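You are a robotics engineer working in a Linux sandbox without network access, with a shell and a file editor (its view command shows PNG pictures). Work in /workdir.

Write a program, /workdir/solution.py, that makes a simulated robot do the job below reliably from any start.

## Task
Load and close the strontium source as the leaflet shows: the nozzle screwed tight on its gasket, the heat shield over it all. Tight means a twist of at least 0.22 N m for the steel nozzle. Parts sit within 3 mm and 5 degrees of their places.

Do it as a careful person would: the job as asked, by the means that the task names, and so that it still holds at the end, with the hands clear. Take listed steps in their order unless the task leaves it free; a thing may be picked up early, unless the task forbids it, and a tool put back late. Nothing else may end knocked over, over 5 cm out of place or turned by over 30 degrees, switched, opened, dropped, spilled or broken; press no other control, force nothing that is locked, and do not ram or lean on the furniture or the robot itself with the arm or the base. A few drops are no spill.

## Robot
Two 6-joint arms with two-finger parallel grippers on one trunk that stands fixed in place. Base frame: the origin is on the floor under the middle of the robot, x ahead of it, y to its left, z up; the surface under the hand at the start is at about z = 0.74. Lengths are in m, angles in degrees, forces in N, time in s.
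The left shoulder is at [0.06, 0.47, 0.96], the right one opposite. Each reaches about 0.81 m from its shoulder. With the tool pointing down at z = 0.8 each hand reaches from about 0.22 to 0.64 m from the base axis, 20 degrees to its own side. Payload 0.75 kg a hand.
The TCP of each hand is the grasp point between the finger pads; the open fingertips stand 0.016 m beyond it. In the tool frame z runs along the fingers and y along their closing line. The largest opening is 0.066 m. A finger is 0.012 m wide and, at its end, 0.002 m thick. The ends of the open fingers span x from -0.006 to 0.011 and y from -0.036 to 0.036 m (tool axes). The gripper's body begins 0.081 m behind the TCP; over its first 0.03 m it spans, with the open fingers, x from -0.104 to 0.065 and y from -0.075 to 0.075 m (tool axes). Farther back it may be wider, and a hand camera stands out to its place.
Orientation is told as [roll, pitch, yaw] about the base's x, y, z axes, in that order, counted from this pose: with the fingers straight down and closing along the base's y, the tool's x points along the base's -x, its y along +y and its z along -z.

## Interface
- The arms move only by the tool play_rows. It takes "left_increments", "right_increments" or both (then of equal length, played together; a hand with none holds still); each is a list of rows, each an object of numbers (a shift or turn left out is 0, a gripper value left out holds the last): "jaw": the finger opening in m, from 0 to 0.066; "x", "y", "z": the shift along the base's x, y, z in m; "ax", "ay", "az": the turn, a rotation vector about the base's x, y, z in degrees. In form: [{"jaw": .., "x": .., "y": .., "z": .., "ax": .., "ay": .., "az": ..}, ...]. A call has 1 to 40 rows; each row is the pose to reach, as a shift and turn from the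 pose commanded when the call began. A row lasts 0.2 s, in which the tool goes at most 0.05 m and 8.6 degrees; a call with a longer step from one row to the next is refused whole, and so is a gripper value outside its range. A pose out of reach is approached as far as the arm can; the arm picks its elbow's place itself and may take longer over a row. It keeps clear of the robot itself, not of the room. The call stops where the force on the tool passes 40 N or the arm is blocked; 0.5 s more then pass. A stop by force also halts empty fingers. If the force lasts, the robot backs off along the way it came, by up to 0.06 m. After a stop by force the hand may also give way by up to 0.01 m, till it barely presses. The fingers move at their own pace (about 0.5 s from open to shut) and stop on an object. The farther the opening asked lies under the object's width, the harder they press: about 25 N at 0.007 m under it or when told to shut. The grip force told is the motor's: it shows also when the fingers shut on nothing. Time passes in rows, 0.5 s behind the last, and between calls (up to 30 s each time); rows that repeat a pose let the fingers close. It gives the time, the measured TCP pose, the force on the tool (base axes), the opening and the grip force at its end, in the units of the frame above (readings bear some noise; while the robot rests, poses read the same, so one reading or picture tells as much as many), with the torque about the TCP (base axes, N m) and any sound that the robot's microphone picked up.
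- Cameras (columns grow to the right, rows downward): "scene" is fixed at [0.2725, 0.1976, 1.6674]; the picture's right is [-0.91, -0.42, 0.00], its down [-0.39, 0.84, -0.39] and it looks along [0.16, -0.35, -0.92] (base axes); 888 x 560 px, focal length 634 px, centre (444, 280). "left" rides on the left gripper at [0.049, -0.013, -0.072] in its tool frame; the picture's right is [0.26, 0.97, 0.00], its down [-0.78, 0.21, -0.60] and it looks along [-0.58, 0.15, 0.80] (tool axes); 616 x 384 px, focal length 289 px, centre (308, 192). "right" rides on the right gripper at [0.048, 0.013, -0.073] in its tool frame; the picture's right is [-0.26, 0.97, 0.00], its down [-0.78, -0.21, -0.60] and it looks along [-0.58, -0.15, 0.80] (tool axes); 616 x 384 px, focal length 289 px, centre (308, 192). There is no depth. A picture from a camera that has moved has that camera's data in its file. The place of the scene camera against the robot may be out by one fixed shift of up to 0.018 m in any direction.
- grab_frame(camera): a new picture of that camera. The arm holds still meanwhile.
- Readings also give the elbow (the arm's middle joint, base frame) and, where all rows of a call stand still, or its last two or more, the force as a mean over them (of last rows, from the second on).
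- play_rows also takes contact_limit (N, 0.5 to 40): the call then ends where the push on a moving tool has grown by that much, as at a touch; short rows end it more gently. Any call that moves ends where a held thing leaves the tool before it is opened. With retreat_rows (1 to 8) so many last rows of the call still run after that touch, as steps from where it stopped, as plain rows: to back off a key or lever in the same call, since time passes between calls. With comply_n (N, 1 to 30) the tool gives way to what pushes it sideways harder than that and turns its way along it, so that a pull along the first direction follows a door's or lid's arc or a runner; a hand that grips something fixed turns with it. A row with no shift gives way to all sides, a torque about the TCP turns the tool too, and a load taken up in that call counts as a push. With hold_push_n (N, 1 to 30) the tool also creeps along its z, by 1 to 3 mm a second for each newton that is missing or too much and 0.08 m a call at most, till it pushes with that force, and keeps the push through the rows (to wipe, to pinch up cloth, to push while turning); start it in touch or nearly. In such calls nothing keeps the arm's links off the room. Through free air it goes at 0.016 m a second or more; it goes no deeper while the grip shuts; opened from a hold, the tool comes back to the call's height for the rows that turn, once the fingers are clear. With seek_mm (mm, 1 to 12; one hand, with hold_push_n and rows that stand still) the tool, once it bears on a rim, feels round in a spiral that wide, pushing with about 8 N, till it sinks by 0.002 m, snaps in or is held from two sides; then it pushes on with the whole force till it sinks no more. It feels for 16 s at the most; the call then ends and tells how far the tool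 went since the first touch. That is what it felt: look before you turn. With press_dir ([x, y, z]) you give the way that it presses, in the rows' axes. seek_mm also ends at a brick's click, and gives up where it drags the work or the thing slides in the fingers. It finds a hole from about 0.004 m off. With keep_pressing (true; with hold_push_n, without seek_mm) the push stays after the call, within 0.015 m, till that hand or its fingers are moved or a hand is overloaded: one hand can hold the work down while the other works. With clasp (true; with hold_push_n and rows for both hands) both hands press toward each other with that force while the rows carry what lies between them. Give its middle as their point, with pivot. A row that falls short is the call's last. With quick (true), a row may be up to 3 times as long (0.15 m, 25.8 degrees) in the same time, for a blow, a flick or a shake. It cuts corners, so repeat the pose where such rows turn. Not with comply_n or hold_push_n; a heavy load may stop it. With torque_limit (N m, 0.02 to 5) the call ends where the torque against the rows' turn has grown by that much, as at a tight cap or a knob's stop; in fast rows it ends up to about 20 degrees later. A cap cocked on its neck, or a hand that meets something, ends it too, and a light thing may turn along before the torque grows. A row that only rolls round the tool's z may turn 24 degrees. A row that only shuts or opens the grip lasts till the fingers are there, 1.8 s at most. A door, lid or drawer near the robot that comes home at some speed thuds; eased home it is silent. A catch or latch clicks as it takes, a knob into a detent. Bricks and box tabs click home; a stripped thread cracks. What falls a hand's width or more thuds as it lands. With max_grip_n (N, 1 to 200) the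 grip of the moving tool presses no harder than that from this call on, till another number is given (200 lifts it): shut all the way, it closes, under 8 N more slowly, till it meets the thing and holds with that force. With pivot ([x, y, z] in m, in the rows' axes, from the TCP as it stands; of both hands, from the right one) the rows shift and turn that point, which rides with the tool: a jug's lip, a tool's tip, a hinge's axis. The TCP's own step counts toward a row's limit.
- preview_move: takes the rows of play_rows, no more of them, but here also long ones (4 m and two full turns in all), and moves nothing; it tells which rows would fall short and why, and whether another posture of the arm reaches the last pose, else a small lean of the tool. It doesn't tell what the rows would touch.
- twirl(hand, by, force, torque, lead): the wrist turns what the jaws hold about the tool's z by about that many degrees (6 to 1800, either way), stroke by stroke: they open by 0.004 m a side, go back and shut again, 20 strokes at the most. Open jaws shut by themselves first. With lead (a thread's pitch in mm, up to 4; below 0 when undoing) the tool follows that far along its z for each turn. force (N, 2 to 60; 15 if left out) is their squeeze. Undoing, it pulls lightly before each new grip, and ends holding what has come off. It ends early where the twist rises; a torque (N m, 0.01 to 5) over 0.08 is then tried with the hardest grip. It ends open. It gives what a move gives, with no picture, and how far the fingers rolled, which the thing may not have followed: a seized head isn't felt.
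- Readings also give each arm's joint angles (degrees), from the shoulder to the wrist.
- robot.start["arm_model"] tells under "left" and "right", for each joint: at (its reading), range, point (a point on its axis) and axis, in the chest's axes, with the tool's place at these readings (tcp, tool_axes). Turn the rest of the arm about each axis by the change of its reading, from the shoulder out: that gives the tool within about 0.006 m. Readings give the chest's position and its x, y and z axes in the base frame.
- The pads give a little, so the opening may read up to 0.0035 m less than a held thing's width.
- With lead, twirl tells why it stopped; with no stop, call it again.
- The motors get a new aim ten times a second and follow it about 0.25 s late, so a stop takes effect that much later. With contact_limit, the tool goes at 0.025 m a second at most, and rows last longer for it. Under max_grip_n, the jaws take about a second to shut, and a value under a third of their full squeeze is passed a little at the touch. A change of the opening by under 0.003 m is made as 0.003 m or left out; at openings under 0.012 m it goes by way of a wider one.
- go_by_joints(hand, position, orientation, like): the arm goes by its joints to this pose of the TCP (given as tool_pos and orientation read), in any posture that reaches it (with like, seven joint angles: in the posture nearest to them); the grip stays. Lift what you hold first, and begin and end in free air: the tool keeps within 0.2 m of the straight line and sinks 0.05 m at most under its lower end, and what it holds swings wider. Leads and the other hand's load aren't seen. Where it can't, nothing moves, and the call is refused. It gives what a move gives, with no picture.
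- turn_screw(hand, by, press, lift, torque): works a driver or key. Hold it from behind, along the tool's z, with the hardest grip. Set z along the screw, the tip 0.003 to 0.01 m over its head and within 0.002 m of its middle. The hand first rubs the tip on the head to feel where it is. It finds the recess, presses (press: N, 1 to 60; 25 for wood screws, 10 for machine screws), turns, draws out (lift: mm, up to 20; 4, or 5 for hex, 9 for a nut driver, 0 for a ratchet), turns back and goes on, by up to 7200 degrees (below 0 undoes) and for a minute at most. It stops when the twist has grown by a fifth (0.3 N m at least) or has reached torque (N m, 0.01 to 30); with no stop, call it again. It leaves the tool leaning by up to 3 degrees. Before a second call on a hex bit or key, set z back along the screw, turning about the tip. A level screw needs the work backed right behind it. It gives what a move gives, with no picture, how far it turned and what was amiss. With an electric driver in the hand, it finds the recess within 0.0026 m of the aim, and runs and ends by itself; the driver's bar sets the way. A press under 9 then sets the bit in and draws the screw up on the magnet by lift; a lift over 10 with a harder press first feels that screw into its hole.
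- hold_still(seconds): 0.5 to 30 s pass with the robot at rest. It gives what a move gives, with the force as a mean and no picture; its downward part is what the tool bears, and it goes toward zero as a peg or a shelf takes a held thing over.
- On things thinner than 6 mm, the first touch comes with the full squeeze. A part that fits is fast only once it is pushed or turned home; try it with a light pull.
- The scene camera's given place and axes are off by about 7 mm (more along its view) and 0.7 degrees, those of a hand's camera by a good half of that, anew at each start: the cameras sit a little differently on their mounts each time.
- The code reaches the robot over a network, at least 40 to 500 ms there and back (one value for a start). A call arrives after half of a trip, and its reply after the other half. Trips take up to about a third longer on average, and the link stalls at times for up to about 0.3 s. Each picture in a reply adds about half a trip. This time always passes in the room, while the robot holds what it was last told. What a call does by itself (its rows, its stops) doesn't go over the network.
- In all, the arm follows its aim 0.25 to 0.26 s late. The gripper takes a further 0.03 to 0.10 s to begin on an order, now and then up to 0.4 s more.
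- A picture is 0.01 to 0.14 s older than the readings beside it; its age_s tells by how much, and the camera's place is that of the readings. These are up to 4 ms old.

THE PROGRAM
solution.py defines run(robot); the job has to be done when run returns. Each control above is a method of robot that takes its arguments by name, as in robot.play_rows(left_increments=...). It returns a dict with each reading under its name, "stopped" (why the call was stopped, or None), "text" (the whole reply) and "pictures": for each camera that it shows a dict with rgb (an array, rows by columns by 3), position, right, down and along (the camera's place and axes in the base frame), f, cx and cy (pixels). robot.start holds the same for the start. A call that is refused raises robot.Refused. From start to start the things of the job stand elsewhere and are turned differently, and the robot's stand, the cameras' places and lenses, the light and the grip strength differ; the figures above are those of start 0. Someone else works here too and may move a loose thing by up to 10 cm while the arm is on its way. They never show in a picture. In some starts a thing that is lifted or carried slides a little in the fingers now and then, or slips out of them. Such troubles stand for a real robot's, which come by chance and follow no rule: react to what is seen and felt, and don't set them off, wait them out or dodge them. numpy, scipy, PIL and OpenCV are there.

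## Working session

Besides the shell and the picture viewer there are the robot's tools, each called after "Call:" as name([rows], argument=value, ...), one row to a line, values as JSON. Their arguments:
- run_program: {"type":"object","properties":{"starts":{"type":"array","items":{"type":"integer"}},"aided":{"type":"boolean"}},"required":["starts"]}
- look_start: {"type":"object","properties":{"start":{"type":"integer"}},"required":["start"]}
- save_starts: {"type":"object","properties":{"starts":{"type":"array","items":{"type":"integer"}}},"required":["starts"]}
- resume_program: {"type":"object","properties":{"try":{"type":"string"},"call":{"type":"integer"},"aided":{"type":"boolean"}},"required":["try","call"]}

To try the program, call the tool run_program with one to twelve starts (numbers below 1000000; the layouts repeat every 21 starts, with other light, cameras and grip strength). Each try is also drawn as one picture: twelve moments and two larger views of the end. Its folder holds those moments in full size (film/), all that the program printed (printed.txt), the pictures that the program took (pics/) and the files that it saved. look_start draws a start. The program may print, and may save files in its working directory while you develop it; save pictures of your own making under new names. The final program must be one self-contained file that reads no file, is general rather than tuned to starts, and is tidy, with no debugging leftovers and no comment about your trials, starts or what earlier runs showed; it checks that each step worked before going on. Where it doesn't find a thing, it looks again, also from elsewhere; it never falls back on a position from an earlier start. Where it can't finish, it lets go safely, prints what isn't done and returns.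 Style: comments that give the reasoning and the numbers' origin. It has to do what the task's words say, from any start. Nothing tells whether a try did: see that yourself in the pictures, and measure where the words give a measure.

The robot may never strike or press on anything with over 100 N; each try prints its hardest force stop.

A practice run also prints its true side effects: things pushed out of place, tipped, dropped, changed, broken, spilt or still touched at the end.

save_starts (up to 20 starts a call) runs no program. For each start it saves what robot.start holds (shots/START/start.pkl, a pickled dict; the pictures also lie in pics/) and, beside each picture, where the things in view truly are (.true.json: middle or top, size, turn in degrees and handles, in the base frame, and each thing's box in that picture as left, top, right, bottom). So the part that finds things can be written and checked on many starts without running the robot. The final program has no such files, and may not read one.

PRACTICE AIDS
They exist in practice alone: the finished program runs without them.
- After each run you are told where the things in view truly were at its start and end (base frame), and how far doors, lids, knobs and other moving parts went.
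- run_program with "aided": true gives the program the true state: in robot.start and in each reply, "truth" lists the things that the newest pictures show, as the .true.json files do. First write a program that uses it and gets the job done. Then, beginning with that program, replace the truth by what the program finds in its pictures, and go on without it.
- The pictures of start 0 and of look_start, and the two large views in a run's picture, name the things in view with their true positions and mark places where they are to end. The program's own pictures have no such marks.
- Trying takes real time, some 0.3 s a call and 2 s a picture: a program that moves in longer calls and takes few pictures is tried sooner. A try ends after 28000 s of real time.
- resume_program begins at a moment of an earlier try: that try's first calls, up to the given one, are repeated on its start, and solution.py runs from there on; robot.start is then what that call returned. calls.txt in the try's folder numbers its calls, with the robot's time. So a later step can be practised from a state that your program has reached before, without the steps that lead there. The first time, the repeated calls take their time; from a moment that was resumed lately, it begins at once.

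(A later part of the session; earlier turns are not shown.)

```bash
cd /workdir; cat src/f_room.py src/g_plan.py
```

```text
# ---------------------------------------------------------------- planning

# Balls (x, y, z, radius in mm, margins included) that cover a finger, y counted from its inner face,
# and the rest of the hand: rail, both camera housings and the wrist.
FINGER_BALLS = np.array([(x, y, z, 1.2) for z, xs, ys in ((14.5, (0.3, 4.6, 9), (1,)), (8, (-2, 4, 10.5), (1.3, 4.2)))
                         for x in xs for y in ys]
                        + [(x, 5.5, 0, 4.5) for x in (-3, 3.5, 10)] + [(x, 9, -13, 8) for x in (-5, 2.5, 10)]
                        + [(-5, 14, -30, 13), (9, 14, -30, 13), (-9, 21, -52, 21), (13, 21, -52, 21)]) * MM
HAND_BALLS = np.array([(x, y, -97, 26) for x in (-14, 14) for y in (-56, -19, 19, 56)]
                      + [(52, y, -78, 22) for y in (-12, 12)] + [(-85, y, -106, 27) for y in (-8, 8)]
                      + [(-50, 0, -112, 26), (0, 0, -140, 42), (0, 0, -195, 42)]) * MM
# A posture drawn in toward the shoulder, whatever the waist and the rolls: the hand is 0.3 m over the table.
TUCKED = np.array([np.nan, -25, 112, np.nan, 85, np.nan]) * DEG
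PARKED = {name: frame([0.25, 0.5 * side, 1.08], tool_axes(0.15 * side, 0)) for name, side in SIDE.items()}
# From these poses, higher than anything on the table, the hands' cameras overlook the mat.
LOOKOUTS = {name: [frame([0.3, y * side, 1.03], tool_axes(-0.2 * side, 0)) for y in (0.25, 0.05)] for name, side in SIDE.items()}
# After a setback a view is taken from aside or more steeply, by these degrees, lest the same glare or cover spoil it.
OTHER_VIEWS = [(0, 0), (35, -12), (-35, 12), (-50, -12), (50, 12)]


def parked(arm):
    return near(arm.pose, PARKED[arm.name], 0.05, 20 * DEG)


def moved_balls(pose, balls):
    return np.c_[carry(pose, balls[:, :3]), balls[:, 3]]


def arm_balls(arm, joints, width, loaded=False):
    """Balls in the base frame that cover an arm and, if loaded, what it holds."""
    tool = arm.pose_at(joints)
    fingers = FINGER_BALLS + [0, width / 2, 0, 0]
    load = [moved_balls(arm.hold, arm.part.balls())] if loaded and arm.part else []
    hand = np.vstack([fingers, fingers * [1, -1, 1, 1], HAND_BALLS] + load)
    elbow, wrist = elbow_of(arm.name, joints + arm.zero), carry(tool, -HAND * UP)
    forearm = np.c_[np.linspace(elbow, wrist, 6)[:-1], np.full(5, 0.045)]
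    return np.vstack([moved_balls(tool, hand), forearm])


def behind_balls(balls, points, eye):
    sight, offset = unit(eye - points), balls[:, :3] - points[:, None]
    along = np.maximum((offset * sight[:, None]).sum(-1), 0)
    return ((offset ** 2).sum(-1) - along ** 2 < balls[:, 3] ** 2).any(1)


def behind_part(part, pose, points, eye):
    return part.hides(carry(invert(pose), points), carry(invert(pose), eye))


def behind_posts(posts, points, eye):
    return np.any([behind(points, eye, radius, TABLE - 0.01, top, (x, y)) for x, y, radius, top in posts], axis=0)


class Room:
    """What the arms must keep off, and ways round it."""

    def __init__(self, arms, parts):
        self.arms, self.parts = arms, parts
        self.source = self.leaflet = None
        self.retries = 0                         # the setbacks with the present part; each changes views and grasps
        self.stands = {}                         # the posts of the slug's block and of the gasket's peg, by part

    def other(self, arm):
        return next(one for one in self.arms if one is not arm)

    def source_posts(self):
        """Upright cylinders (x, y, radius, top): base plate, flange, body and neck."""
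        x, y, top = self.source[:3, 3]
        return [[x, y, PLATE_RADIUS, TABLE + PLATE_HEIGHT], [x, y, FLANGE_RADIUS, top - BODY_HEIGHT + 2 * MM],
                [x, y, BODY_RADIUS, top], [x, y, NECK_RADIUS, top + NECK_HEIGHT]]

    def posts(self, but=None):
        posts = self.source_posts() + [post for stand in self.stands.values() for post in stand]
        resting = [part for part in self.parts if part.pose is not None and part is not but]
        return np.array(posts + [post for part in resting for post in part.posts()])

    def on_mat(self, places, margin):
        """Which places lie that far within this job's part of the mat, which ends at the table's front edge."""
        x, y, _ = np.moveaxis(places - self.source[:3, 3], -1, 0)
        return np.min([x + 0.21, 0.21 - x, y + 0.3, 0.34 - y], axis=0) > margin

    def over_leaflet(self, points):
        x, y, z = np.moveaxis(carry(invert(self.leaflet), points), -1, 0)
        slope = (np.abs(x) * LEAFLET[2] + z * LEAFLET[0] - LEAFLET[0] * LEAFLET[2]) / np.hypot(LEAFLET[0], LEAFLET[2])
        return np.max([slope, np.abs(y) - LEAFLET[1], z - LEAFLET[2]], axis=0)

    def behind_leaflet(self, points, eye):
        return (self.over_leaflet(points + unit(eye - points) * np.arange(0, 0.4, 0.02)[:, None, None]) < 0.005).any(0)

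    def screened(self, view, but):
        """The view, knowing what all things but one (a part, or None for the source) hide in it."""
        view = copy.copy(view)
        poses = {part: part.pose for part in self.parts} | {arm.part: arm.pose @ arm.hold for arm in self.arms if arm.part}
        view.screens = [partial(behind_part, part, pose) for part, pose in poses.items() if part is not but and pose is not None]
        view.screens += [partial(behind_balls, arm_balls(arm, arm.joints, arm.width)) for arm in self.arms if arm is not view.arm]
        if but is not None:
            view.screens.append(partial(behind_posts, self.source_posts()[1:] + self.stands.get(but, [])))
        return view

    def checker(self, arm=None, but=None, coming=()):
        """A function that tells by how much balls clear the things but one. For an arm's balls it minds the
        other arm too, where it is and at the tool poses that it is coming to."""
        posts, other = self.posts(but), self.other(arm)
        others = np.vstack([arm_balls(other, joints, other.width, loaded=True)
                            for joints in [other.joints] + [other.joints_for(tool) for tool in coming]])
        # The neighbouring job's plugs and chassis (0.105 m high) begin 0.365 m to the source's right.
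        edge_y, edge_x = self.source[1, 3] - 0.355, self.source[0, 3] + 0.035

        def clearance(balls):
            place, radius = balls[:, :3], balls[:, 3]
            beside, over = norm(place[:, None, :2] - posts[:, :2]) - posts[:, 2], place[:, 2:] - posts[:, 3]
            free = [np.where((beside > 0) & (over > 0), np.hypot(beside, over), np.maximum(beside, over)).min(1),
                    place[:, 2] - TABLE + 5 * MM * (radius < 5 * MM),    # the fingertips may touch the mat
                    np.maximum(place[:, 1] - edge_y, place[:, 2] - TABLE - 0.02),
                    np.max([place[:, 1] - edge_y, edge_x - place[:, 0], place[:, 2] - TABLE - 0.11], axis=0),
                    self.over_leaflet(place) - 0.008]
            if arm:
                free.append((norm(place[:, None] - others[:, :3]) - others[:, 3]).min(1) - 0.012)
            return (np.min(free, axis=0) - radius).min()

        return clearance

    def route(self, arm, goal):
        """Joint readings, a row each, from here to a posture; None if there is no free way.

        The way is the shortest through a few postures: both ends drawn back, raised or tucked in.
        """
        clearance = self.checker(arm)
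        postures = [arm.joints, goal]
        for joints, far_end in zip(postures[:2], postures[::-1]):
            tool = arm.pose_at(joints)
            postures += [arm.joints_for(shifted(backed(tool, back), rise * UP))
                         for back, rise in itertools.product((0, 0.05, 0.12), (0, 0.07, 0.15)) if back or rise]
            postures += [joints + share * np.nan_to_num(TUCKED - joints) for share in (0.3, 0.6, 1)]
            postures.append(np.r_[joints[0], np.where(np.isnan(TUCKED), far_end, TUCKED)[1:]])
        postures[2:] = [joints for joints in postures[2:] if ease(joints) > 0]

        def free(joints):
            return clearance(arm_balls(arm, joints, max(arm.width, arm.jaw), loaded=True))

        def rows(start, end):
            span = max(np.abs(end - start).max() / (6 * DEG), norm(arm.pose_at(start)[:3, 3] - arm.pose_at(end)[:3, 3]) / 0.03)
            return int(span) + 1

        def lack(joints):
            # Fast moves stray by a centimetre or so; near its ends a way need be no freer than they are.
            wanted = [at_end + 0.15 * norm(arm.pose_at(joints)[:3, 3] - place) - 2 * MM for place, at_end in ends]
            return max(min([0.02] + wanted) - free(joints), 0)

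        ends = [(arm.pose_at(joints)[:3, 3], free(joints)) for joints in postures[:2]]
        lengths, lacks = np.array([[rows(a, b) + 2.0 for a in postures] for b in postures]), {}
        while True:
            # Only the legs of the way that is shortest so far are checked; a tight one then counts as longer.
            before, corners = dijkstra(lengths, indices=1, return_predecessors=True)[1], [0]
            while corners[-1] != 1:
                corners.append(before[corners[-1]])
            legs = list(zip(corners, corners[1:]))
            if all(leg in lacks for leg in legs):
                break
            for a, b in set(legs) - set(lacks):
                lacks[a, b] = lacks[b, a] = max(map(lack, np.linspace(postures[a], postures[b], 2 * rows(postures[a], postures[b]) + 1)))
                lengths[a, b] = lengths[b, a] = lengths[a, b] + 4000 * lacks[a, b]
        LOG('      route', arm.name, corners, 'lack %.1f' % (max(lacks[leg] for leg in legs) / MM))
        if max(lacks[leg] for leg in legs) > 0.012:
            return None
        # Each leg's first row repeats the corner, so that the trailing arm does not cut it.
        return [joints for a, b in legs for joints in np.linspace(postures[a], postures[b], rows(postures[a], postures[b]) + 1)][1:]

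    def travel(self, arm, pose, jaw=None):
        path = self.route(arm, arm.joints_for(pose))
        if path is None:
            raise Trouble("there is no free way for the %s arm" % arm.name)
        # A short last row brings the arm gently to rest.
        arm.follow(path[:-1] + [0.2 * ([arm.joints] + path)[-2] + 0.8 * path[-1], path[-1]], jaw, rest=2)

    def park(self, *arms):
        """Out of the scene camera's and the other arm's way."""
        for arm in arms:
            if not parked(arm):
                self.travel(arm, PARKED[arm.name])
            if arm.adrift:
                arm.pin_aim()

    def visit(self, arm, target, azimuth, lean, distance, tilt=0.0, jaw=OPEN, coming=()):
        """Go to a free pose, as like the wished one as may be, whose camera sees the target over the fingertips.
        Tells whether there is one."""
        clearance, options, blocked = self.checker(arm, coming=coming), [], []
        sight = arm.mount[:3, :3] @ unit(np.array([0, -0.4, 1.0]))
        aside, steeper = np.array(OTHER_VIEWS[self.retries % len(OTHER_VIEWS)]) * DEG
        for swing, more, farther in itertools.product(np.arange(-75, 76, 15) * DEG, np.arange(-40, 61, 10) * DEG, np.arange(0, 0.16, 0.025)):
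            axes = tool_axes(azimuth + swing, lean + more) @ about_x(tilt)
            pose = frame(target - axes @ (arm.mount[:3, 3] + sight * (distance + farther)), axes)
            joints = arm.joints_for(pose)
            # With the forearm rolled over, its play tips the other way and spoils the calibration.
            rolled = max(abs(joints[3]) - 70 * DEG, 0) / 2
            options.append(((swing - aside) ** 2 + (more + steeper) ** 2 + (8 * farther) ** 2 + rolled ** 2, pose, joints))
        for cost, pose, joints in sorted(options, key=lambda option: option[0]):
            if ease(joints) < 0 or any(np.abs(joints - tried).max() < 20 * DEG for tried in blocked) or len(blocked) > 3:
                continue
            ray = np.linspace(target, carry(pose, arm.mount[:3, 3]), 12)[3:]
            if clearance(arm_balls(arm, joints, OPEN)) > 0.012 and self.checker(arm)(np.c_[ray, np.zeros(9)]) > 0:
                if self.route(arm, joints):
                    LOG('      visit', arm.name, 'cost %.2f dist %.3f lean %d' % (cost, norm(ray[-1] - target), 180 - tilt_of(pose) / DEG), (joints / DEG).round())
                    self.travel(arm, pose, jaw)
                    return True
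                blocked.append(joints)
        return False

# The fingers open by this much more than a part's width to take it, and to let it go.
TAKING_ROOM, LEAVING_ROOM = 14 * MM, 7 * MM
# The hand comes and goes along its fingers by this much, and lifts a part by as much.
BACK_OFF = 45 * MM
# A screwing stroke, which lies evenly about the line from the shoulder.
STROKE = 90 * DEG


class Seat:
    """Where a part goes. Heights are those of its lower end: where the close fit begins (gate),
    and where it clears all that stands round the seat (clear)."""

    def __init__(self, pose, gate, clear):
        self.pose, self.place, self.gate, self.clear = pose, pose[:3, 3], gate, clear

    def at(self, height):
        return np.r_[self.place[:2], height]


def backed(tool, by=BACK_OFF):
    return shifted(tool, -by * tool[:3, 2])


def alike(hold, other):
    """Whether a plan that was made for one hold also serves for the other."""
    return near(invert(hold), invert(other), 7 * MM, 8 * DEG)


def outward(arm, place):
    return bearing(place - SHOULDER[arm.name])


def awkwardness(arm, tools):
    """What it costs to bring the tool to these poses: about 1 for a posture that is just comfortable."""
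    costs = []
    for tool in tools:
        joints = arm.joints_for(tool)
        if ease(joints) < 1 * DEG:
            return np.inf
        costs.append((max(0, 25 * DEG - ease(joints)) / (10 * DEG)) ** 2 + (joints[3] / (70 * DEG)) ** 2 + (joints[5] / (90 * DEG)) ** 2)
    return max(costs)


def tightness(arm, clearance, tools, widths):
    """What it costs that the hand comes near to things."""
    least = min(clearance(arm_balls(arm, arm.joints_for(tool), width)) for tool in tools for width in widths)
    return np.inf if least < 0 else (max(0, 6 * MM - least) / (2.5 * MM)) ** 2


def cheapest(options, extra):
    """The least (cost, option), where each (cost, option) gets an extra cost that is slow to work out."""
    best = (np.inf, None)
    for cost, option in sorted(options, key=lambda pair: pair[0]):
        if cost >= best[0]:
            break
        best = min(best, (cost + extra(option), option), key=lambda pair: pair[0])
    return best


def spun_tools(pose, hold):
    """The tool's poses all round a part's axis."""
    return [pose @ frame(axes=about_z(spin)) @ invert(hold) for spin in np.arange(0, 360, 7.5) * DEG]


def plan_taking(room, arm, part, hold):
    """The (cost, tool pose) for taking a part from where it rests."""
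    clearance, width = room.checker(), part.grip_width + TAKING_ROOM
    tools = spun_tools(part.pose, hold)
    # After a setback, another third of the directions is favoured.
    options = [(awkwardness(arm, [tool, backed(tool), shifted(tool, BACK_OFF * UP)])
                + (room.retries > 0 and (index // 4 + room.retries) % 3 > 0), tool) for index, tool in enumerate(tools)]
    return cheapest(options, lambda tool: tightness(arm, clearance, [tool, backed(tool, 0.02), backed(tool)], [width]))


def plan_seating(room, arm, part, hold, seat):
    """The (cost, tool pose) for letting a part go at its seat, or a little over it where the fingers have no room."""
    clearance, options = room.checker(but=part), []
    for tool in spun_tools(seat.pose, hold):
        cost = awkwardness(arm, [tool, shifted(tool, (seat.clear + 0.025 - seat.place[2]) * UP), backed(tool)])
        options += [(cost + (drop / (5 * MM)) ** 2, shifted(tool, drop * UP)) for drop in np.array([0, 2, 4, 6, 9, 12, 16]) * MM
                    if drop <= max(seat.gate - seat.place[2] - 4 * MM, 4 * MM)]
    widths = [part.grip_width, part.grip_width + LEAVING_ROOM]
    return cheapest(options, lambda tool: tightness(arm, clearance, [tool, backed(tool, 0.02)], widths))


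def plan_hold(room, part, seat=None):
    """The (cost, (arm, hold)) that serves best where the part rests and, if one is given, at its seat."""
    def cost_of(option):
        arm, hold = option
        cost = plan_taking(room, arm, part, hold)[0]
        return cost + plan_seating(room, arm, part, hold, seat)[0] if seat and np.isfinite(cost) else cost

    # At a lean of 15 degrees the hand's own camera sees both the part's lower end and its seat.
    # A part that is only to be put elsewhere is best taken from straight above.
    wished = 15 * DEG if seat else tilt_of(part.pose)
    return cheapest([(((lean - wished) / (25 * DEG)) ** 2, (arm, part.hold(lean)))
                     for arm in room.arms for lean in np.arange(-90, 136, 7.5) * DEG], cost_of)


def plan_grasp(room, part, seat):
    """The (arm, tool pose, hold) for taking a part. If no hold serves at its seat, it must be put down on the way."""
    cost, option = plan_hold(room, part, seat)
    option = option or plan_hold(room, part)[1]
    if option is None:
        raise Trouble("no hand can take the %s where it is" % part.name)
    arm, hold = option
    LOG('   plan', part.name, arm.name, round(np.arctan2(-hold[0, 2], -hold[2, 2]) / DEG), 'cost %.1f' % cost)
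    return arm, plan_taking(room, arm, part, hold)[1], hold


def plan_resting(room, arm, seat):
    """The tool's pose for putting its part on a free spot of the mat, from where the seat is easily reached."""
    part, options = arm.part, []
    posts, space = room.posts(), part.length / 2 + 0.045
    for reach, azimuth in itertools.product((0.34, 0.42, 0.5), -SIDE[arm.name] * np.arange(0, 81, 10) * DEG):
        place = np.r_[(SHOULDER[arm.name] + reach * level(azimuth))[:2], TABLE]
        if room.on_mat(place, space) and min(room.over_leaflet(place), *(norm(posts[:, :2] - place[:2]) - posts[:, 2])) > space:
            # If it cannot be stood up, it lies with its lower end away from the arm: leaning outward, the hand can right it.
            for pose in (frame(place), shifted(part.lying(azimuth + np.pi), place)):
                options.append(plan_seating(room, arm, part, arm.hold, Seat(pose, pose[2, 3], pose[2, 3] + 0.02)))

    def onward(tool):
        rested = copy.copy(part)
        rested.pose = tool @ arm.hold
        return min(plan_hold(room, rested, seat)[0], 100)

    tool = cheapest(sorted(options, key=lambda option: option[0])[:8], onward)[1]
    if tool is None:
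        raise Trouble("there is no place to put the %s down" % part.name)
    return tool


def plan_turning(room, pinch):
    """The arm and the tool's pose that begin a screwing stroke: as upright as the arm reaches with ease."""
    for lean, arm in itertools.product(np.arange(0, 41, 1) * DEG, sorted(room.arms, key=lambda arm: norm(pinch - SHOULDER[arm.name]))):
        tool = frame(pinch, tool_axes(outward(arm, pinch) + STROKE / 2, lean)) @ frame(-PINCH)
        # At an elbow straighter than this, friction alone reads as 25 N and more at the tool.
        if arm.joints_for(tool)[2] > 42 * DEG and ease(arm.joints_for(backed(tool))) > 0:
            return arm, tool
    raise Trouble("no hand can turn the nozzle")


def swivelled(arm, axis, facing):
    """The joints that keep the pinch on an upright axis while the hand faces another way.

    Shoulder and elbow, which stick and jump, stay as they are. So the wrist keeps to its circle round the
    waist, where that meets the line through the axis along the facing, and the hand leans to reach the axis.
    """
    shoulder, wrist = SHOULDER[arm.name], carry(arm.pose, -HAND * UP)
    along, aside = (about_z(-facing) @ (axis - shoulder))[:2]
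    short = along - np.sqrt(norm((wrist - shoulder)[:2]) ** 2 - aside ** 2)
    axes = tool_axes(facing, np.arcsin((short + PINCH[0]) / (HAND + PINCH[2])))
    return arm.joints_for(frame(np.r_[axis[:2], wrist[2]] - short * level(facing) + HAND * axes[:, 2], axes))
```

```bash
cd /workdir; sed -n 1,260p src/h_job.py
```

```text
# --------------------------------------------------------------------- job

# Views of the source for each arm's calibration: swing from the line to its shoulder, lean and sideways tilt
# (degrees), distance (m) and finger opening (m). They differ enough to tell the joints' offsets apart.
CALIBRATION_VIEWS = [(0, 10, 0, 0.24, OPEN), (35, 15, 6, 0.2, 0.04), (-35, 15, -6, 0.2, OPEN),
                     (-15, 35, 6, 0.18, 0.04), (20, 30, -6, 0.16, OPEN), (0, 5, 0, 0.16, OPEN)]
# Where a part is aimed, beside the measured mouth of its seat, at the first try and at the later ones.
SEARCH = np.array([(0, 0, 0), (0, 0, 0), (0.6, 0, 0), (-0.3, 0.5, 0), (-0.3, -0.5, 0)]) * MM
# The nozzle's lower end over the body's top when it stands loose on its thread, and when it is screwed home.
NOZZLE_LOOSE, NOZZLE_HOME = 10.8 * MM, 6.5 * MM
# The task asks for 0.22 N m. The reading is good to about 0.05 N m, so half as much again is aimed at;
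# if the fingers slip before that, the lower figure will do.
TWIST_WANTED, TWIST_ENOUGH = 0.34, 0.27


class Job:
    def __init__(self, robot):
        self.robot = robot
        self.arms = [Arm(robot, name) for name in SIDE]
        self.parts = make_parts()
        self.crucible, self.slug, self.gasket, self.nozzle, self.shield = self.parts[2:]
        self.room = Room(self.arms, self.parts)
        self.scene_error = np.zeros(3)           # from where the scene camera puts things to where they are
        self.anchors = {}                        # for each arm, its last posture at the source and its error there
        self.seated = []
        self.twists = []                         # all readings of the twist on the nozzle
        self.tight = False

    # ---- finding things

    def overviews(self):
        """Pictures of the whole mat: three by the scene camera, then some by each hand from high up."""
        for _ in range(3):
            self.room.park(*self.arms)
            yield View(self.robot.grab_frame(camera="scene")["pictures"]["scene"]).moved(frame(self.scene_error))
        for arm in self.arms:
            for lookout in LOOKOUTS[arm.name]:
                self.room.park(*self.arms)
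                arm.glide(lookout)
                view = arm.look()
                arm.glide(PARKED[arm.name])
                yield view

    def begin(self):
        """Find source, leaflet and parts, and calibrate the arms."""
        room = self.room
        for arm in self.arms:
            arm.glide(PARKED[arm.name])          # the hands start high over the table, and this leads up and back
        for view in self.overviews():
            room.source, score = source_from_above(view)
            LOG('source', room.source[:3, 3], 'score %.2f' % score)
            if score > 0.55:
                break
        else:
            raise Trouble("the source is not to be seen")
        scene, from_above = next(self.overviews()) if view.arm else view, room.source[:3, 3]
        room.leaflet = find_leaflet(scene, room.source)[1]
        self.survey(scene)
        self.calibrate()
        if view is scene:
            self.scene_error = (room.source[:3, 3] - from_above) * [1, 1, 0]
        room.leaflet = shifted(room.leaflet, self.scene_error)
        for part in self.parts:
            part.pose = None
        LOG('scene error', self.scene_error / MM)

    def search(self, view, part):
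        """Matches (score, pose), best first, of a loose part anywhere on this job's mat."""
        room, centre = self.room, np.r_[self.room.source[:2, 3], TABLE]
        view, others = room.screened(view, part), [one for one in self.parts if one is not part and one.pose is not None]

        def allowed(places):
            return room.on_mat(places, -0.04) & (norm((places - centre)[:, :2]) > FLANGE_RADIUS) \
                & view.shows(places) & ~room.behind_leaflet(places, view.eye)

        # In its block the slug is hard to tell from above, so there the block is looked for.
        matches = [match for height, lying in part.rests if height != SLUG_HOLE[2]
                   for match in find_part(view, part, centre + height * UP, 0.45, lying, allowed)
                   if all(norm(part.middle(match[1]) - one.middle(one.pose)) > 0.9 * (part.radius + one.radius) for one in others)]
        score, block = find_block(view, part, centre, 0.45, allowed) if part is self.slug else (0, None)
        if score > 0.15:
            room.stands[part] = [[*carry(block, [x, 0, 0])[:2], 24 * MM, TABLE + 22 * MM] for x in np.linspace(-60, 60, 6) * MM]
            matches.append((score, block @ frame(SLUG_HOLE)))
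        return sorted(matches, key=lambda match: -match[0])

    def survey(self, view):
        """Bring the loose parts' places up to date from an overview, beginning with those easiest to tell."""
        grain = view.grain(1.0)
        loose = [part for part in (self.shield, self.gasket, *self.parts[:2], self.slug, self.crucible, self.nozzle)
                 if part not in self.seated]
        for part in loose:
            if part.pose is not None and not view.arm and best_match(view, part, [part.pose], 0.01, grain)[0] < 0.6 * part.score:
                part.pose = None
        for part in (part for part in loose if part.pose is None):
            matches = [pose for score, pose in self.search(view, part) if score > 0.15
                       and all(norm(part.middle(pose) - place) > 0.02 for place in part.not_at)]
            if matches:
                self.note(part, matches[0])
                part.score = best_match(view, part, [part.pose], 0.01, grain)[0]
                LOG('   survey', part.name, (part.pose[:3, 3] / MM).round(), 'tilt %d score %.2f' % (tilt_of(part.pose) / DEG, part.score))

    def note(self, part, pose):
        part.pose = pose
        if part is self.gasket and pose[2, 3] > TABLE + PEG_SHOULDER / 2:
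            PEG.pose = frame([*pose[:2, 3], TABLE])
            self.room.stands[part] = PEG.posts()

    def calibrate(self):
        room = self.room
        calibration = Calibration(self.arms, room.source)
        for arm in self.arms:
            good, located = 0, False
            for swing, lean, tilt, distance, jaw in CALIBRATION_VIEWS * 2:
                target = room.source[:3, 3]
                try:
                    if not room.visit(arm, target, outward(arm, target) + swing * DEG, lean * DEG, distance, tilt * DEG, jaw):
                        continue
                except Trouble as trouble:
                    print(trouble)
                    continue
                view = arm.look()
                fingers = fit_fingers(view, search=not located)
                if fingers.share > 0.6:
                    located = True
                    calibration.add(view, fingers, fingers=True)
                    calibration.solve()
                    view.refresh()
                fit = fit_shape([view], source_shape, calibration.source, [5 * MM] * 3 + [2 * DEG] * 3, (8, 6, 4, 3, 2, 2))
                if fit.share < 0.7:
                    fit = first_source_fit(view, calibration.source)
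                LOG(arm.name, 'fingers %.2f source %.2f' % (fingers.share, fit.share), (gap(calibration.source, fit.pose) / ([MM] * 3 + [DEG] * 3)).round(2))
                if fit.share > 0.6:
                    good += 1
                    calibration.add(view, fit)
                    calibration.solve()
                    room.source = calibration.source
                if good >= len(CALIBRATION_VIEWS) and located:
                    break
            if good < 4 or not located:
                raise Trouble("the %s camera cannot be calibrated on the source" % arm.name)
            room.park(arm)
        LOG('cal', room.source[:3, 3], [(arm.zero / DEG).round(2) for arm in self.arms])

    def anchored(self, view, part, needed=False):
        """A hand camera's view for measuring a part at the source, which it is lined up with.

        What is left after the calibration is mostly under a millimetre, but up to 4 mm in unusual postures.
        """
        source, arm = self.room.source, view.arm
        joints, motion = self.anchors.get(arm, (np.inf, None))
        kept = np.abs(view.joints - joints).max() < 0.3 * DEG
        motion = motion if kept else np.eye(4)
        bare = self.room.screened(view.moved(motion), None)
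        for scale, reaches, enough in ((1, (4, 3, 2, 2), 0.68), (4, (8, 6, 4, 3, 2, 2), 0.5)):
            spread = spread_about(source, frame(view.eye), np.repeat([0.7 * MM, 0.25 * DEG], 3) * scale)
            fit = fit_shape([bare], source_shape, source, spread, reaches)
            LOG('      anchor', view.arm.name, 'kept' * int(kept), 'share %.2f n %d' % (fit.share, fit.count), (gap(source, fit.pose) / ([MM] * 3 + [DEG] * 3)).round(2))
            if fit.share > enough and fit.count > 40:
                motion, kept = source @ invert(fit.pose) @ motion, True
                self.anchors[arm] = (view.joints, motion)
                break
        if needed and not kept:
            raise Trouble("the %s camera cannot make out the source" % arm.name)
        return self.room.screened(view.moved(motion), part)

    # ---- taking a part

    def sight(self, arm, part, views, reach):
        """Look at a resting part once more and fit it in all these views. Tells whether it is there."""
        views.append(self.room.screened(arm.look(), part))
        score, fit = fit_resting(views[-1:], part, part.middle(part.pose), reach)
        KEEP('sight', views[-1], (part.name, fit.pose))
        LOG('   sight', part.name, 'score %.2f share %.2f' % (score, fit.share), (gap(part.pose, fit.pose)[:3] / MM).round(1))
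        if score < part.least_score:
            return False
        if norm(part.middle(fit.pose) - part.middle(part.pose)) > 6 * MM:
            del views[:-1]                       # it has been moved since the earlier views
        if len(views) > 1:
            score, fit = fit_resting(views, part, part.middle(fit.pose), 4 * MM)
            LOG('     both score %.2f share %.2f' % (score, fit.share), (fit.place / MM).round(1))
        LOG('     truth', TRUE(part, fit.pose, self.room.source))
        self.note(part, fit.pose)
        return True

    def approach(self, part, seat):
        """Look at a part from the side, and then along the way in. Gives its grasp, or None if it is not there."""
        room, views, middle = self.room, [], part.middle(part.pose)
        try:
            arm, tool, hold = plan_grasp(room, part, seat)
            facing = bearing(np.cross(tool[:3, 1], UP))
        except Trouble:
            arm, facing = min(self.arms, key=lambda arm: norm(middle - SHOULDER[arm.name])), 0
        across = min(facing + np.array([-115, -65, 65, 115]) * DEG, key=lambda azimuth: abs(wrap(azimuth - outward(arm, middle))))
        if not (room.visit(arm, middle, across, 15 * DEG, 0.15 + 2 * part.radius) and self.sight(arm, part, views, 0.03)):
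            part.not_at.append(middle)
            return None
        for _ in range(3):
            before = part.pose
            arm, tool, hold = plan_grasp(room, part, seat)
            room.park(room.other(arm))
            room.travel(arm, backed(tool), jaw=OPEN)
            if not self.sight(arm, part, views, 0.02):
                return None
            if norm(part.middle(before) - part.middle(part.pose)) < 5 * MM and before[:3, 2] @ part.pose[:3, 2] > 0.98:
                # The same grasp on the part as it was last measured.
                swing = turn(np.cross(before[:3, 2], part.pose[:3, 2]))
                return arm, frame(part.pose[:3, 3], swing) @ frame(-before[:3, 3]) @ tool, hold
        raise Trouble("the %s does not keep its place" % part.name)

    def pick_up(self, part, arm, tool, hold):
        """From the backed-off pose of a grasp, take the part and lift it."""
        arm.move([backed(tool, 0.025)], 0.008, jaw=part.grip_width + TAKING_ROOM)
        for _ in range(3):
            arm.move([tool], 0.004, rest=2)
            LOG('   at grasp', (tool[:3, :3].T @ gap(tool, arm.pose)[:3] / MM).round(1), (gap(tool, arm.pose)[3:] / DEG).round(1))
            if near(arm.pose, tool, 2.5 * MM, 2 * DEG):
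                break
        part.handle()
        arm.grip(part.grip_force)
        LOG('   gripped', arm.width, arm.squeeze)
        if not arm.grips(part):
            part.pose = None
            raise Trouble("the fingers have missed the %s" % part.name)
        arm.part, arm.hold, part.pose = part, hold, None
        arm.move([shifted(arm.pose, 0.02 * UP)], 0.004, free=False, rest=0)
        arm.move([shifted(arm.pose, (BACK_OFF - 0.02) * UP)], 0.008)

    def fetch(self, part, seat):
        """Find a loose part and pick it up."""
        for view in self.overviews():
            self.survey(view)
            if part.pose is not None:
                grasp = self.approach(part, seat)
                if grasp:
                    return self.pick_up(part, *grasp)
                part.pose = None
                self.room.retries += 1
        part.not_at = []
        raise Trouble("the %s is not to be found" % part.name)

    # ---- seating a part

    def measure(self, arm):
        """Where the held part is, seen by its own hand's camera and by the other hand's from the side."""
        part = arm.part
        if not arm.grips(part):
            raise Trouble("the %s has left the fingers" % part.name)
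        views = [self.anchored(self.room.other(arm).look(), part, needed=True), self.anchored(arm.look(), part)]
        score, fit = fit_held(views, part, arm.pose, arm.hold, 24 * DEG)
        if score < 0.45:
            score, fit = fit_held(views, part, arm.pose, arm.hold, 75 * DEG)
        for view in views:
            KEEP('held', view, (part.name, fit.pose))
        LOG('   held score %.2f share %.2f n %d' % (score, fit.share, fit.count), 'moved', (arm.pose[:3, :3].T @ gap(arm.pose @ arm.hold, fit.pose)[:3] / MM).round(2),
            (arm.pose[:3, :3].T @ gap(arm.pose @ arm.hold, fit.pose)[3:] / DEG).round(1), 'force', arm.force)
        LOG('     truth', TRUE(part, fit.pose, self.room.source))
        if score < 0.33:
            raise Trouble("the %s cannot be made out in the fingers" % part.name)
```

```bash
cd /workdir; sed -n 261,500p src/h_job.py; cat src/z_main.py src/hook.py build.sh
```

```text
        arm.hold = invert(arm.pose) @ fit.pose
        return fit.pose

    def observe(self, arm, seat, tool):
        """Bring the other hand's camera to where it sees the seat from the side, clear of the tool's way."""
        observer, target = self.room.other(arm), seat.at(seat.gate)
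        straight, facing = outward(observer, target), bearing(np.cross(tool[:3, 1], UP))
        swing = min(wrap(facing + np.array([-90, 90]) * DEG - straight), key=abs)
        self.room.visit(observer, target, straight + np.clip(swing, -25 * DEG, 25 * DEG), 40 * DEG,
                        0.15 + 1.5 * arm.part.radius, coming=[tool, backed(tool)])

    def present(self, arm, seat):
        """Hold the part over its seat and measure it there. Gives the height at which it is to be let go."""
        for _ in range(3):
            planned = arm.hold
            tool = plan_seating(self.room, arm, arm.part, planned, seat)[1]
            if tool is None:
                break
            release = (tool @ planned)[2, 3]
            self.room.travel(arm, shifted(tool, (seat.clear + 0.025 - release) * UP))
            self.observe(arm, seat, tool)
            self.measure(arm)
            if alike(arm.hold, planned):
                return release
        raise Trouble("the %s cannot be seated as it is held" % arm.part.name)

    def insert(self, arm, seat):
        def upright(height):
            """The tool's pose that holds the part upright over its seat."""
            return frame(seat.at(height), righted(arm.pose @ arm.hold)[:3, :3]) @ invert(arm.hold)

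        release, planned = self.present(arm, seat), arm.hold
        arm.move([upright(seat.clear + 0.015), upright(seat.gate + 8 * MM)], 3 * MM, rest=2)
        for search in SEARCH:
            pose = self.measure(arm)
            if not alike(arm.hold, planned):
                raise Trouble("the %s has shifted in the fingers" % arm.part.name)
            if tilt_of(pose) > 1.5 * DEG or norm(pose[:3, 3] - seat.at(seat.gate + 7 * MM)) > 4 * MM:
                arm.move([upright(seat.gate + 14 * MM), upright(seat.gate + 8 * MM)], 2 * MM, rest=2)
                self.measure(arm)
            arm.thread(arm.hold[:3, 3], seat.at(seat.gate) + search, 3.5 * MM)
            pose = self.measure(arm)
            off, depth = norm(pose[:2, 3] - seat.place[:2]), seat.gate - pose[2, 3]
            LOG('   off', ((pose[:2, 3] - seat.place[:2]) / MM).round(2), 'depth %.1f tilt %.1f' % (depth / MM, tilt_of(pose) / DEG))
            if depth > 2 * MM and off < 5 * MM:
                break
            arm.move([shifted(arm.pose, (depth + 9 * MM) * UP)], 3 * MM, free=False)
        else:
            raise Trouble("the %s does not go in" % arm.part.name)
        for height in np.linspace(pose[2, 3], release, int(max(pose[2, 3] - release + 0.011, 0) / 0.012) + 1)[1:]:
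            arm.move([upright(height)], 2.5 * MM, free=False, rest=2)
            LOG('   down', (((arm.pose @ arm.hold)[:3, 3] - seat.at(height)) / MM).round(1), 'left %.1f' % ((height - seat.place[2]) / MM), arm.force)
            if (arm.pose @ arm.hold)[2, 3] > height + 8 * MM:
                break                            # the hand wedges it in the bore; let go, it slides home
        self.let_go(arm)

    def let_go(self, arm):
        part = arm.part
        arm.relax()
        part.pose, arm.part = arm.pose @ arm.hold, None
        arm.set_jaw(part.grip_width + LEAVING_ROOM)
        arm.move([backed(arm.pose)], 0.006, free=False)

    def put_down(self, arm, seat):
        """Put the held part on the mat, to take it afresh."""
        self.room.park(self.room.other(arm))
        tool = plan_resting(self.room, arm, seat)
        LOG('   put down', (tool @ arm.hold)[:3, 3], 'tilt %d' % (tilt_of(tool @ arm.hold) / DEG))
        self.room.travel(arm, shifted(tool, BACK_OFF * UP))
        arm.move([shifted(tool, 0.012 * UP)], 0.006)
        arm.move([shifted(tool, -1 * MM * UP)], 0.003, free=False, rest=2)
        part = arm.part
        self.let_go(arm)
        self.room.park(arm)
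        part.pose = None                         # it may topple or roll, so it is looked for anew

    def inspect(self, part, seat):
        """The pose of a part that sits or sticks in its seat, seen by both hands' cameras; None if it is not there."""
        target = seat.at(max(seat.gate, seat.place[2] + part.length / 2))
        for arm in filter(parked, self.arms):
            self.room.visit(arm, target, outward(arm, target), 35 * DEG, 0.15 + 1.5 * part.radius)
        views = [self.anchored(arm.look(), part) for arm in self.arms]
        for view in views:
            KEEP('seated', view, (part.name, seat.pose))
        for low, high in ((-2 * MM, 2 * MM), (3 * MM, seat.gate - seat.place[2] + 3 * MM)):
            score, fit = fit_seated(views, part, seat, low, high)
            LOG('   inspect score %.2f share %.2f' % (score, fit.share), ((fit.place - seat.place) / MM).round(1), 'tilt %.1f' % (tilt_of(fit.pose) / DEG))
            LOG('     truth', TRUE(part, fit.pose, self.room.source))
            if score > 0.35:
                return fit.pose
        return None

    def seat_of(self, part):
        """The depths were measured on seated parts."""
        source = self.room.source
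        top, neck = source[2, 3], source[2, 3] + NECK_HEIGHT
        clear = max([neck] + [one.pose[2, 3] + one.length for one in self.seated if one is not part])
        if part in self.parts[:2]:
            return Seat(frame(carry(source, HOLES[self.parts.index(part)] - 32 * MM * UP)), top, clear)
        crucible = top - 20 * MM
        rim = crucible + self.crucible.length
        height, gate = {self.crucible: (crucible, neck), self.slug: (crucible + 3.5 * MM, rim), self.gasket: (neck, rim),
                        self.nozzle: (top + NOZZLE_LOOSE, neck + self.gasket.length), self.shield: (top - BODY_HEIGHT, top)}[part]
        return Seat(frame([*source[:2, 3], height]), gate, clear)

    def raise_load(self, arm, seat):
        """Draw a held part straight up, if it is in its seat or low over it."""
        place = (arm.pose @ arm.hold)[:3, 3]
        if norm(place[:2] - seat.place[:2]) < 0.02 and place[2] < seat.clear + 0.01:
            arm.move([shifted(arm.pose, (seat.clear + 0.02 - place[2]) * UP)], 0.004, free=False)

    def recover(self, seat):
        """After a trouble: find out whether the part is still held, get clear and park the empty hands."""
        for arm in self.arms:
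            with suppress(Trouble):
                if arm.part:
                    arm.grip(arm.part.grip_force)
                    arm.part = arm.part if arm.grips(arm.part) else None
                if arm.part:
                    self.raise_load(arm, seat)
                else:
                    arm.set_jaw(arm.jaw or arm.width + TAKING_ROOM)
                    if arm.pose[2, 3] < seat.clear + 0.02:
                        arm.move([backed(arm.pose)], 0.006, free=False)
                if arm.adrift or not arm.part:
                    self.room.park(arm)
        self.room.retries += 1

    def install(self, part):
        """Fetch a part, put it in and check it; after a trouble, go on from the state that things are in."""
        LOG('==', part.name)
        seat, maybe_in, misses, troubles = self.seat_of(part), False, 0, 0
        self.room.retries = 0
        for _ in range(24):
            KEEP('state', None, SNAP(self))
            arm = next((arm for arm in self.arms if arm.part), None)
            try:
                if arm is None and not maybe_in:
                    self.fetch(part, seat)
                elif arm is None:
                    part.pose, maybe_in = self.inspect(part, seat), False
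                    if part.pose is not None and abs(part.pose[2, 3] - seat.place[2]) < 2.8 * MM and tilt_of(part.pose) < 5 * DEG:
                        part.pose = seat.pose
                        return self.seated.append(part)
                    if part.pose is not None:
                        print("the %s is not home and is taken out again" % part.name)
                        arm, tool, hold = plan_grasp(self.room, part, seat)
                        self.room.park(self.room.other(arm))
                        self.room.travel(arm, backed(tool))
                        self.pick_up(part, arm, tool, hold)
                        self.raise_load(arm, seat)
                elif misses < 3 and plan_seating(self.room, arm, part, arm.hold, seat)[1] is not None:
                    maybe_in, misses = True, misses + 1
                    self.insert(arm, seat)
                else:
                    maybe_in, misses = False, 0
                    self.put_down(arm, seat)
            except Trouble as trouble:
                print(trouble)
                LOG('TROUBLE', trouble)
                maybe_in, troubles = part.handled, troubles + 1
                self.recover(seat)
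                if troubles > 7:
                    break
        raise Trouble("the %s could not be put in" % part.name)

    # ---- tightening the nozzle

    def stroke(self, arm, start):
        """One turning stroke from the tool's start pose. Gives the highest twist that the nozzle has borne."""
        nozzle, axis = self.nozzle, self.nozzle.pose[:3, 3]
        facing, turned, peak = outward(arm, axis) + STROKE / 2, 0, 0
        if not near(arm.pose, start, 0.03, 20 * DEG):
            self.room.travel(arm, backed(start), jaw=nozzle.grip_width + TAKING_ROOM)
        for _ in range(2):
            if not near(arm.pose, start, 4 * MM, 4 * DEG):
                arm.move([start], 0.004, rest=2)
                arm.relax()
        arm.follow([swivelled(arm, axis, facing)], free=False)
        arm.grip(FULL_GRIP)
        LOG('   grip', arm.width, arm.squeeze, arm.force, (gap(start, arm.pose) / ([MM] * 3 + [DEG] * 3)).round(1), 'truth', TRUE(nozzle, nozzle.pose, None))
        if not arm.grips(nozzle):
            raise Trouble("the fingers have missed the nozzle")
        twist = 0
        while turned < STROKE and peak < TWIST_WANTED:
            # On the gasket the twist grows by 0.04 N m a degree, so short steps follow its first rise.
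            turned += (1.5 if twist > 0.1 else 7.5) * DEG
            arm.follow([swivelled(arm, axis, facing - turned)], free=False, rest=0)
            self.twists.append(-arm.torque @ arm.pose[:3, 2])
            # Most readings are those of the free-running thread: they tell the wrist's own friction.
            before, twist = twist, self.twists[-1] - np.clip(np.median(self.twists), 0.04, 0.12)
            peak = max(peak, (before + twist) / 2)
            LOG('        turned %.1f twist %.2f' % (turned / DEG, self.twists[-1]), arm.width, arm.force, (gap(start, arm.pose)[:3] / MM).round(1))
        LOG('   stroke %.0f peak %.2f base %.2f' % (turned / DEG, peak, np.median(self.twists)), 'truth', TRUE(nozzle, nozzle.pose, None))
        arm.relax()
        arm.set_jaw(nozzle.grip_width + TAKING_ROOM)
        arm.follow([swivelled(arm, axis, facing - angle) for angle in np.linspace(turned, 0, 8)], free=False)
        return peak

    def tighten(self):
        """Screw the nozzle down until it bears the twist at a fresh grip too, and is seen to be home."""
        room, nozzle, seat = self.room, self.nozzle, self.seat_of(self.nozzle)
        home = room.source[2, 3] + NOZZLE_HOME
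        room.park(*self.arms)
        KEEP('state', None, SNAP(self))
        # At this height the pads lie well on the nozzle's flats, and the fingertips clear the heaters by 15 mm.
        arm, start = plan_turning(room, seat.at(home + 26 * MM))
        LOG('== tighten', arm.name, 'lean %.0f' % (180 - tilt_of(start) / DEG))
        peaks = [0, 0]
        # The thread takes about twelve strokes.
        for _ in range(24):
            try:
                peaks.append(self.stroke(arm, start))
                if min(peaks[-2:]) > TWIST_WANTED or min(peaks[-3:]) > TWIST_ENOUGH:
                    arm.move([backed(arm.pose)], 0.006, free=False)
                    nozzle.pose = self.inspect(nozzle, Seat(frame(seat.at(home)), seat.gate, seat.clear))
                    self.tight = nozzle.pose is not None and nozzle.pose[2, 3] < home + 1.5 * MM
                    nozzle.pose = frame(seat.at(home)) if self.tight else seat.pose
                    if self.tight:
                        return
                    raise Trouble("the nozzle binds before it is home")
            except Trouble as trouble:
                print(trouble)
                LOG('TROUBLE', trouble)
                self.recover(seat)
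        raise Trouble("the nozzle could not be screwed tight")

    def leave(self):
        """Put down what is still held, get the hands clear, and tell what is not done."""
        for arm in sorted(self.arms, key=lambda arm: arm.part is None):
            for _ in range(3):
                with suppress(Trouble):
                    if arm.part:
                        self.put_down(arm, self.seat_of(arm.part))
                    self.room.park(arm)
        undone = ["the %s is not in" % part.name for part in self.parts if part not in self.seated]
        undone += [] if self.tight else ["the nozzle is not tight"]
        print("Not done: %s." % ", ".join(undone) if undone else "The source is loaded and closed.")


def run(robot):
    job = Job(robot)
    try:
        job.begin()
        for part in job.parts:
            job.install(part)
            if part is job.nozzle:
                job.tighten()
    except Trouble as trouble:
        print("Giving up: %s." % trouble)
    job.leave()

import pickle as _pk,traceback as _tb
_L=[];_K=[];_CALLS=[]
np.set_printoptions(suppress=True,precision=4,linewidth=200)
def LOG(*a): _L.append('[%d] '%len(_CALLS)+' '.join(str(x) for x in a))
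def KEEP(tag,v,extra=None):
    _K.append(dict(tag=tag,extra=extra,call=len(_CALLS),**({} if v is None else dict(pose=v.pose,arm=v.arm.name if v.arm else None,joints=getattr(v,'joints',None),width=getattr(v,'width',None),tool=getattr(v,'tool',None)))))
def SNAP(J):
    return _pk.dumps(dict(arms=[dict({k:v for k,v in vars(a).items() if k in('zero','aim','adrift','jaw','mount','given_mount','hold')},fr=vars(a.friction),part=a.part and a.part.name) for a in J.arms],
      parts=[{k:v for k,v in vars(p).items() if k in('pose','score','not_at','handled','rests')} for p in J.parts],source=J.room.source,leaflet=J.room.leaflet,stands={p.name:v for p,v in J.room.stands.items()},err=J.scene_error,seated=[p.name for p in J.seated]))
def TRUE(part,pose,source):
    T=[t for c in _CALLS[-2:] for t in c[2].get('truth',[]) if t['name'].endswith(part.name.split()[-1]) and 'centre' in t]
    if not T: return None
    c=carry(pose,part.length/2*UP);t=min(T[::-1],key=lambda t:round(norm(np.array(t['centre'])-c),2))
    return 'c %s z %s tilt %s yaw %s minus fit %s'%(t['centre'],t.get('foot_top_z'),t.get('tilt'),t.get('yaw'),((np.array(t['centre'])-c)/MM).round(1))
class _Spy:
    def __init__(s,r): s._r=r;s.start=r.start;s.Refused=r.Refused
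    def __getattr__(s,n):
        f=getattr(s._r,n)
        def g(**k):
            o=f(**k)
            q=dict(o)
            if 'pictures' in q: q['pictures']={c:{**p,'rgb':cv2.imencode('.png',p['rgb'])[1]} for c,p in q['pictures'].items()}
            _CALLS.append((n,k,q));return o
        return g
_run=run
def run(robot):
    try: _run(_Spy(robot))
    except Exception: print(_tb.format_exc()[-200:]);LOG(_tb.format_exc())
    finally:
        open('log.txt','w').write('\n'.join(_L)+'\n');_pk.dump((robot.start,_CALLS,_K),open('log.pkl','wb'))
#!/bin/sh
cd /workdir; cat src/[a-y]_*.py src/$1.py src/hook.py > solution.py; python3 -c "import ast;ast.parse(open('solution.py').read())"
```

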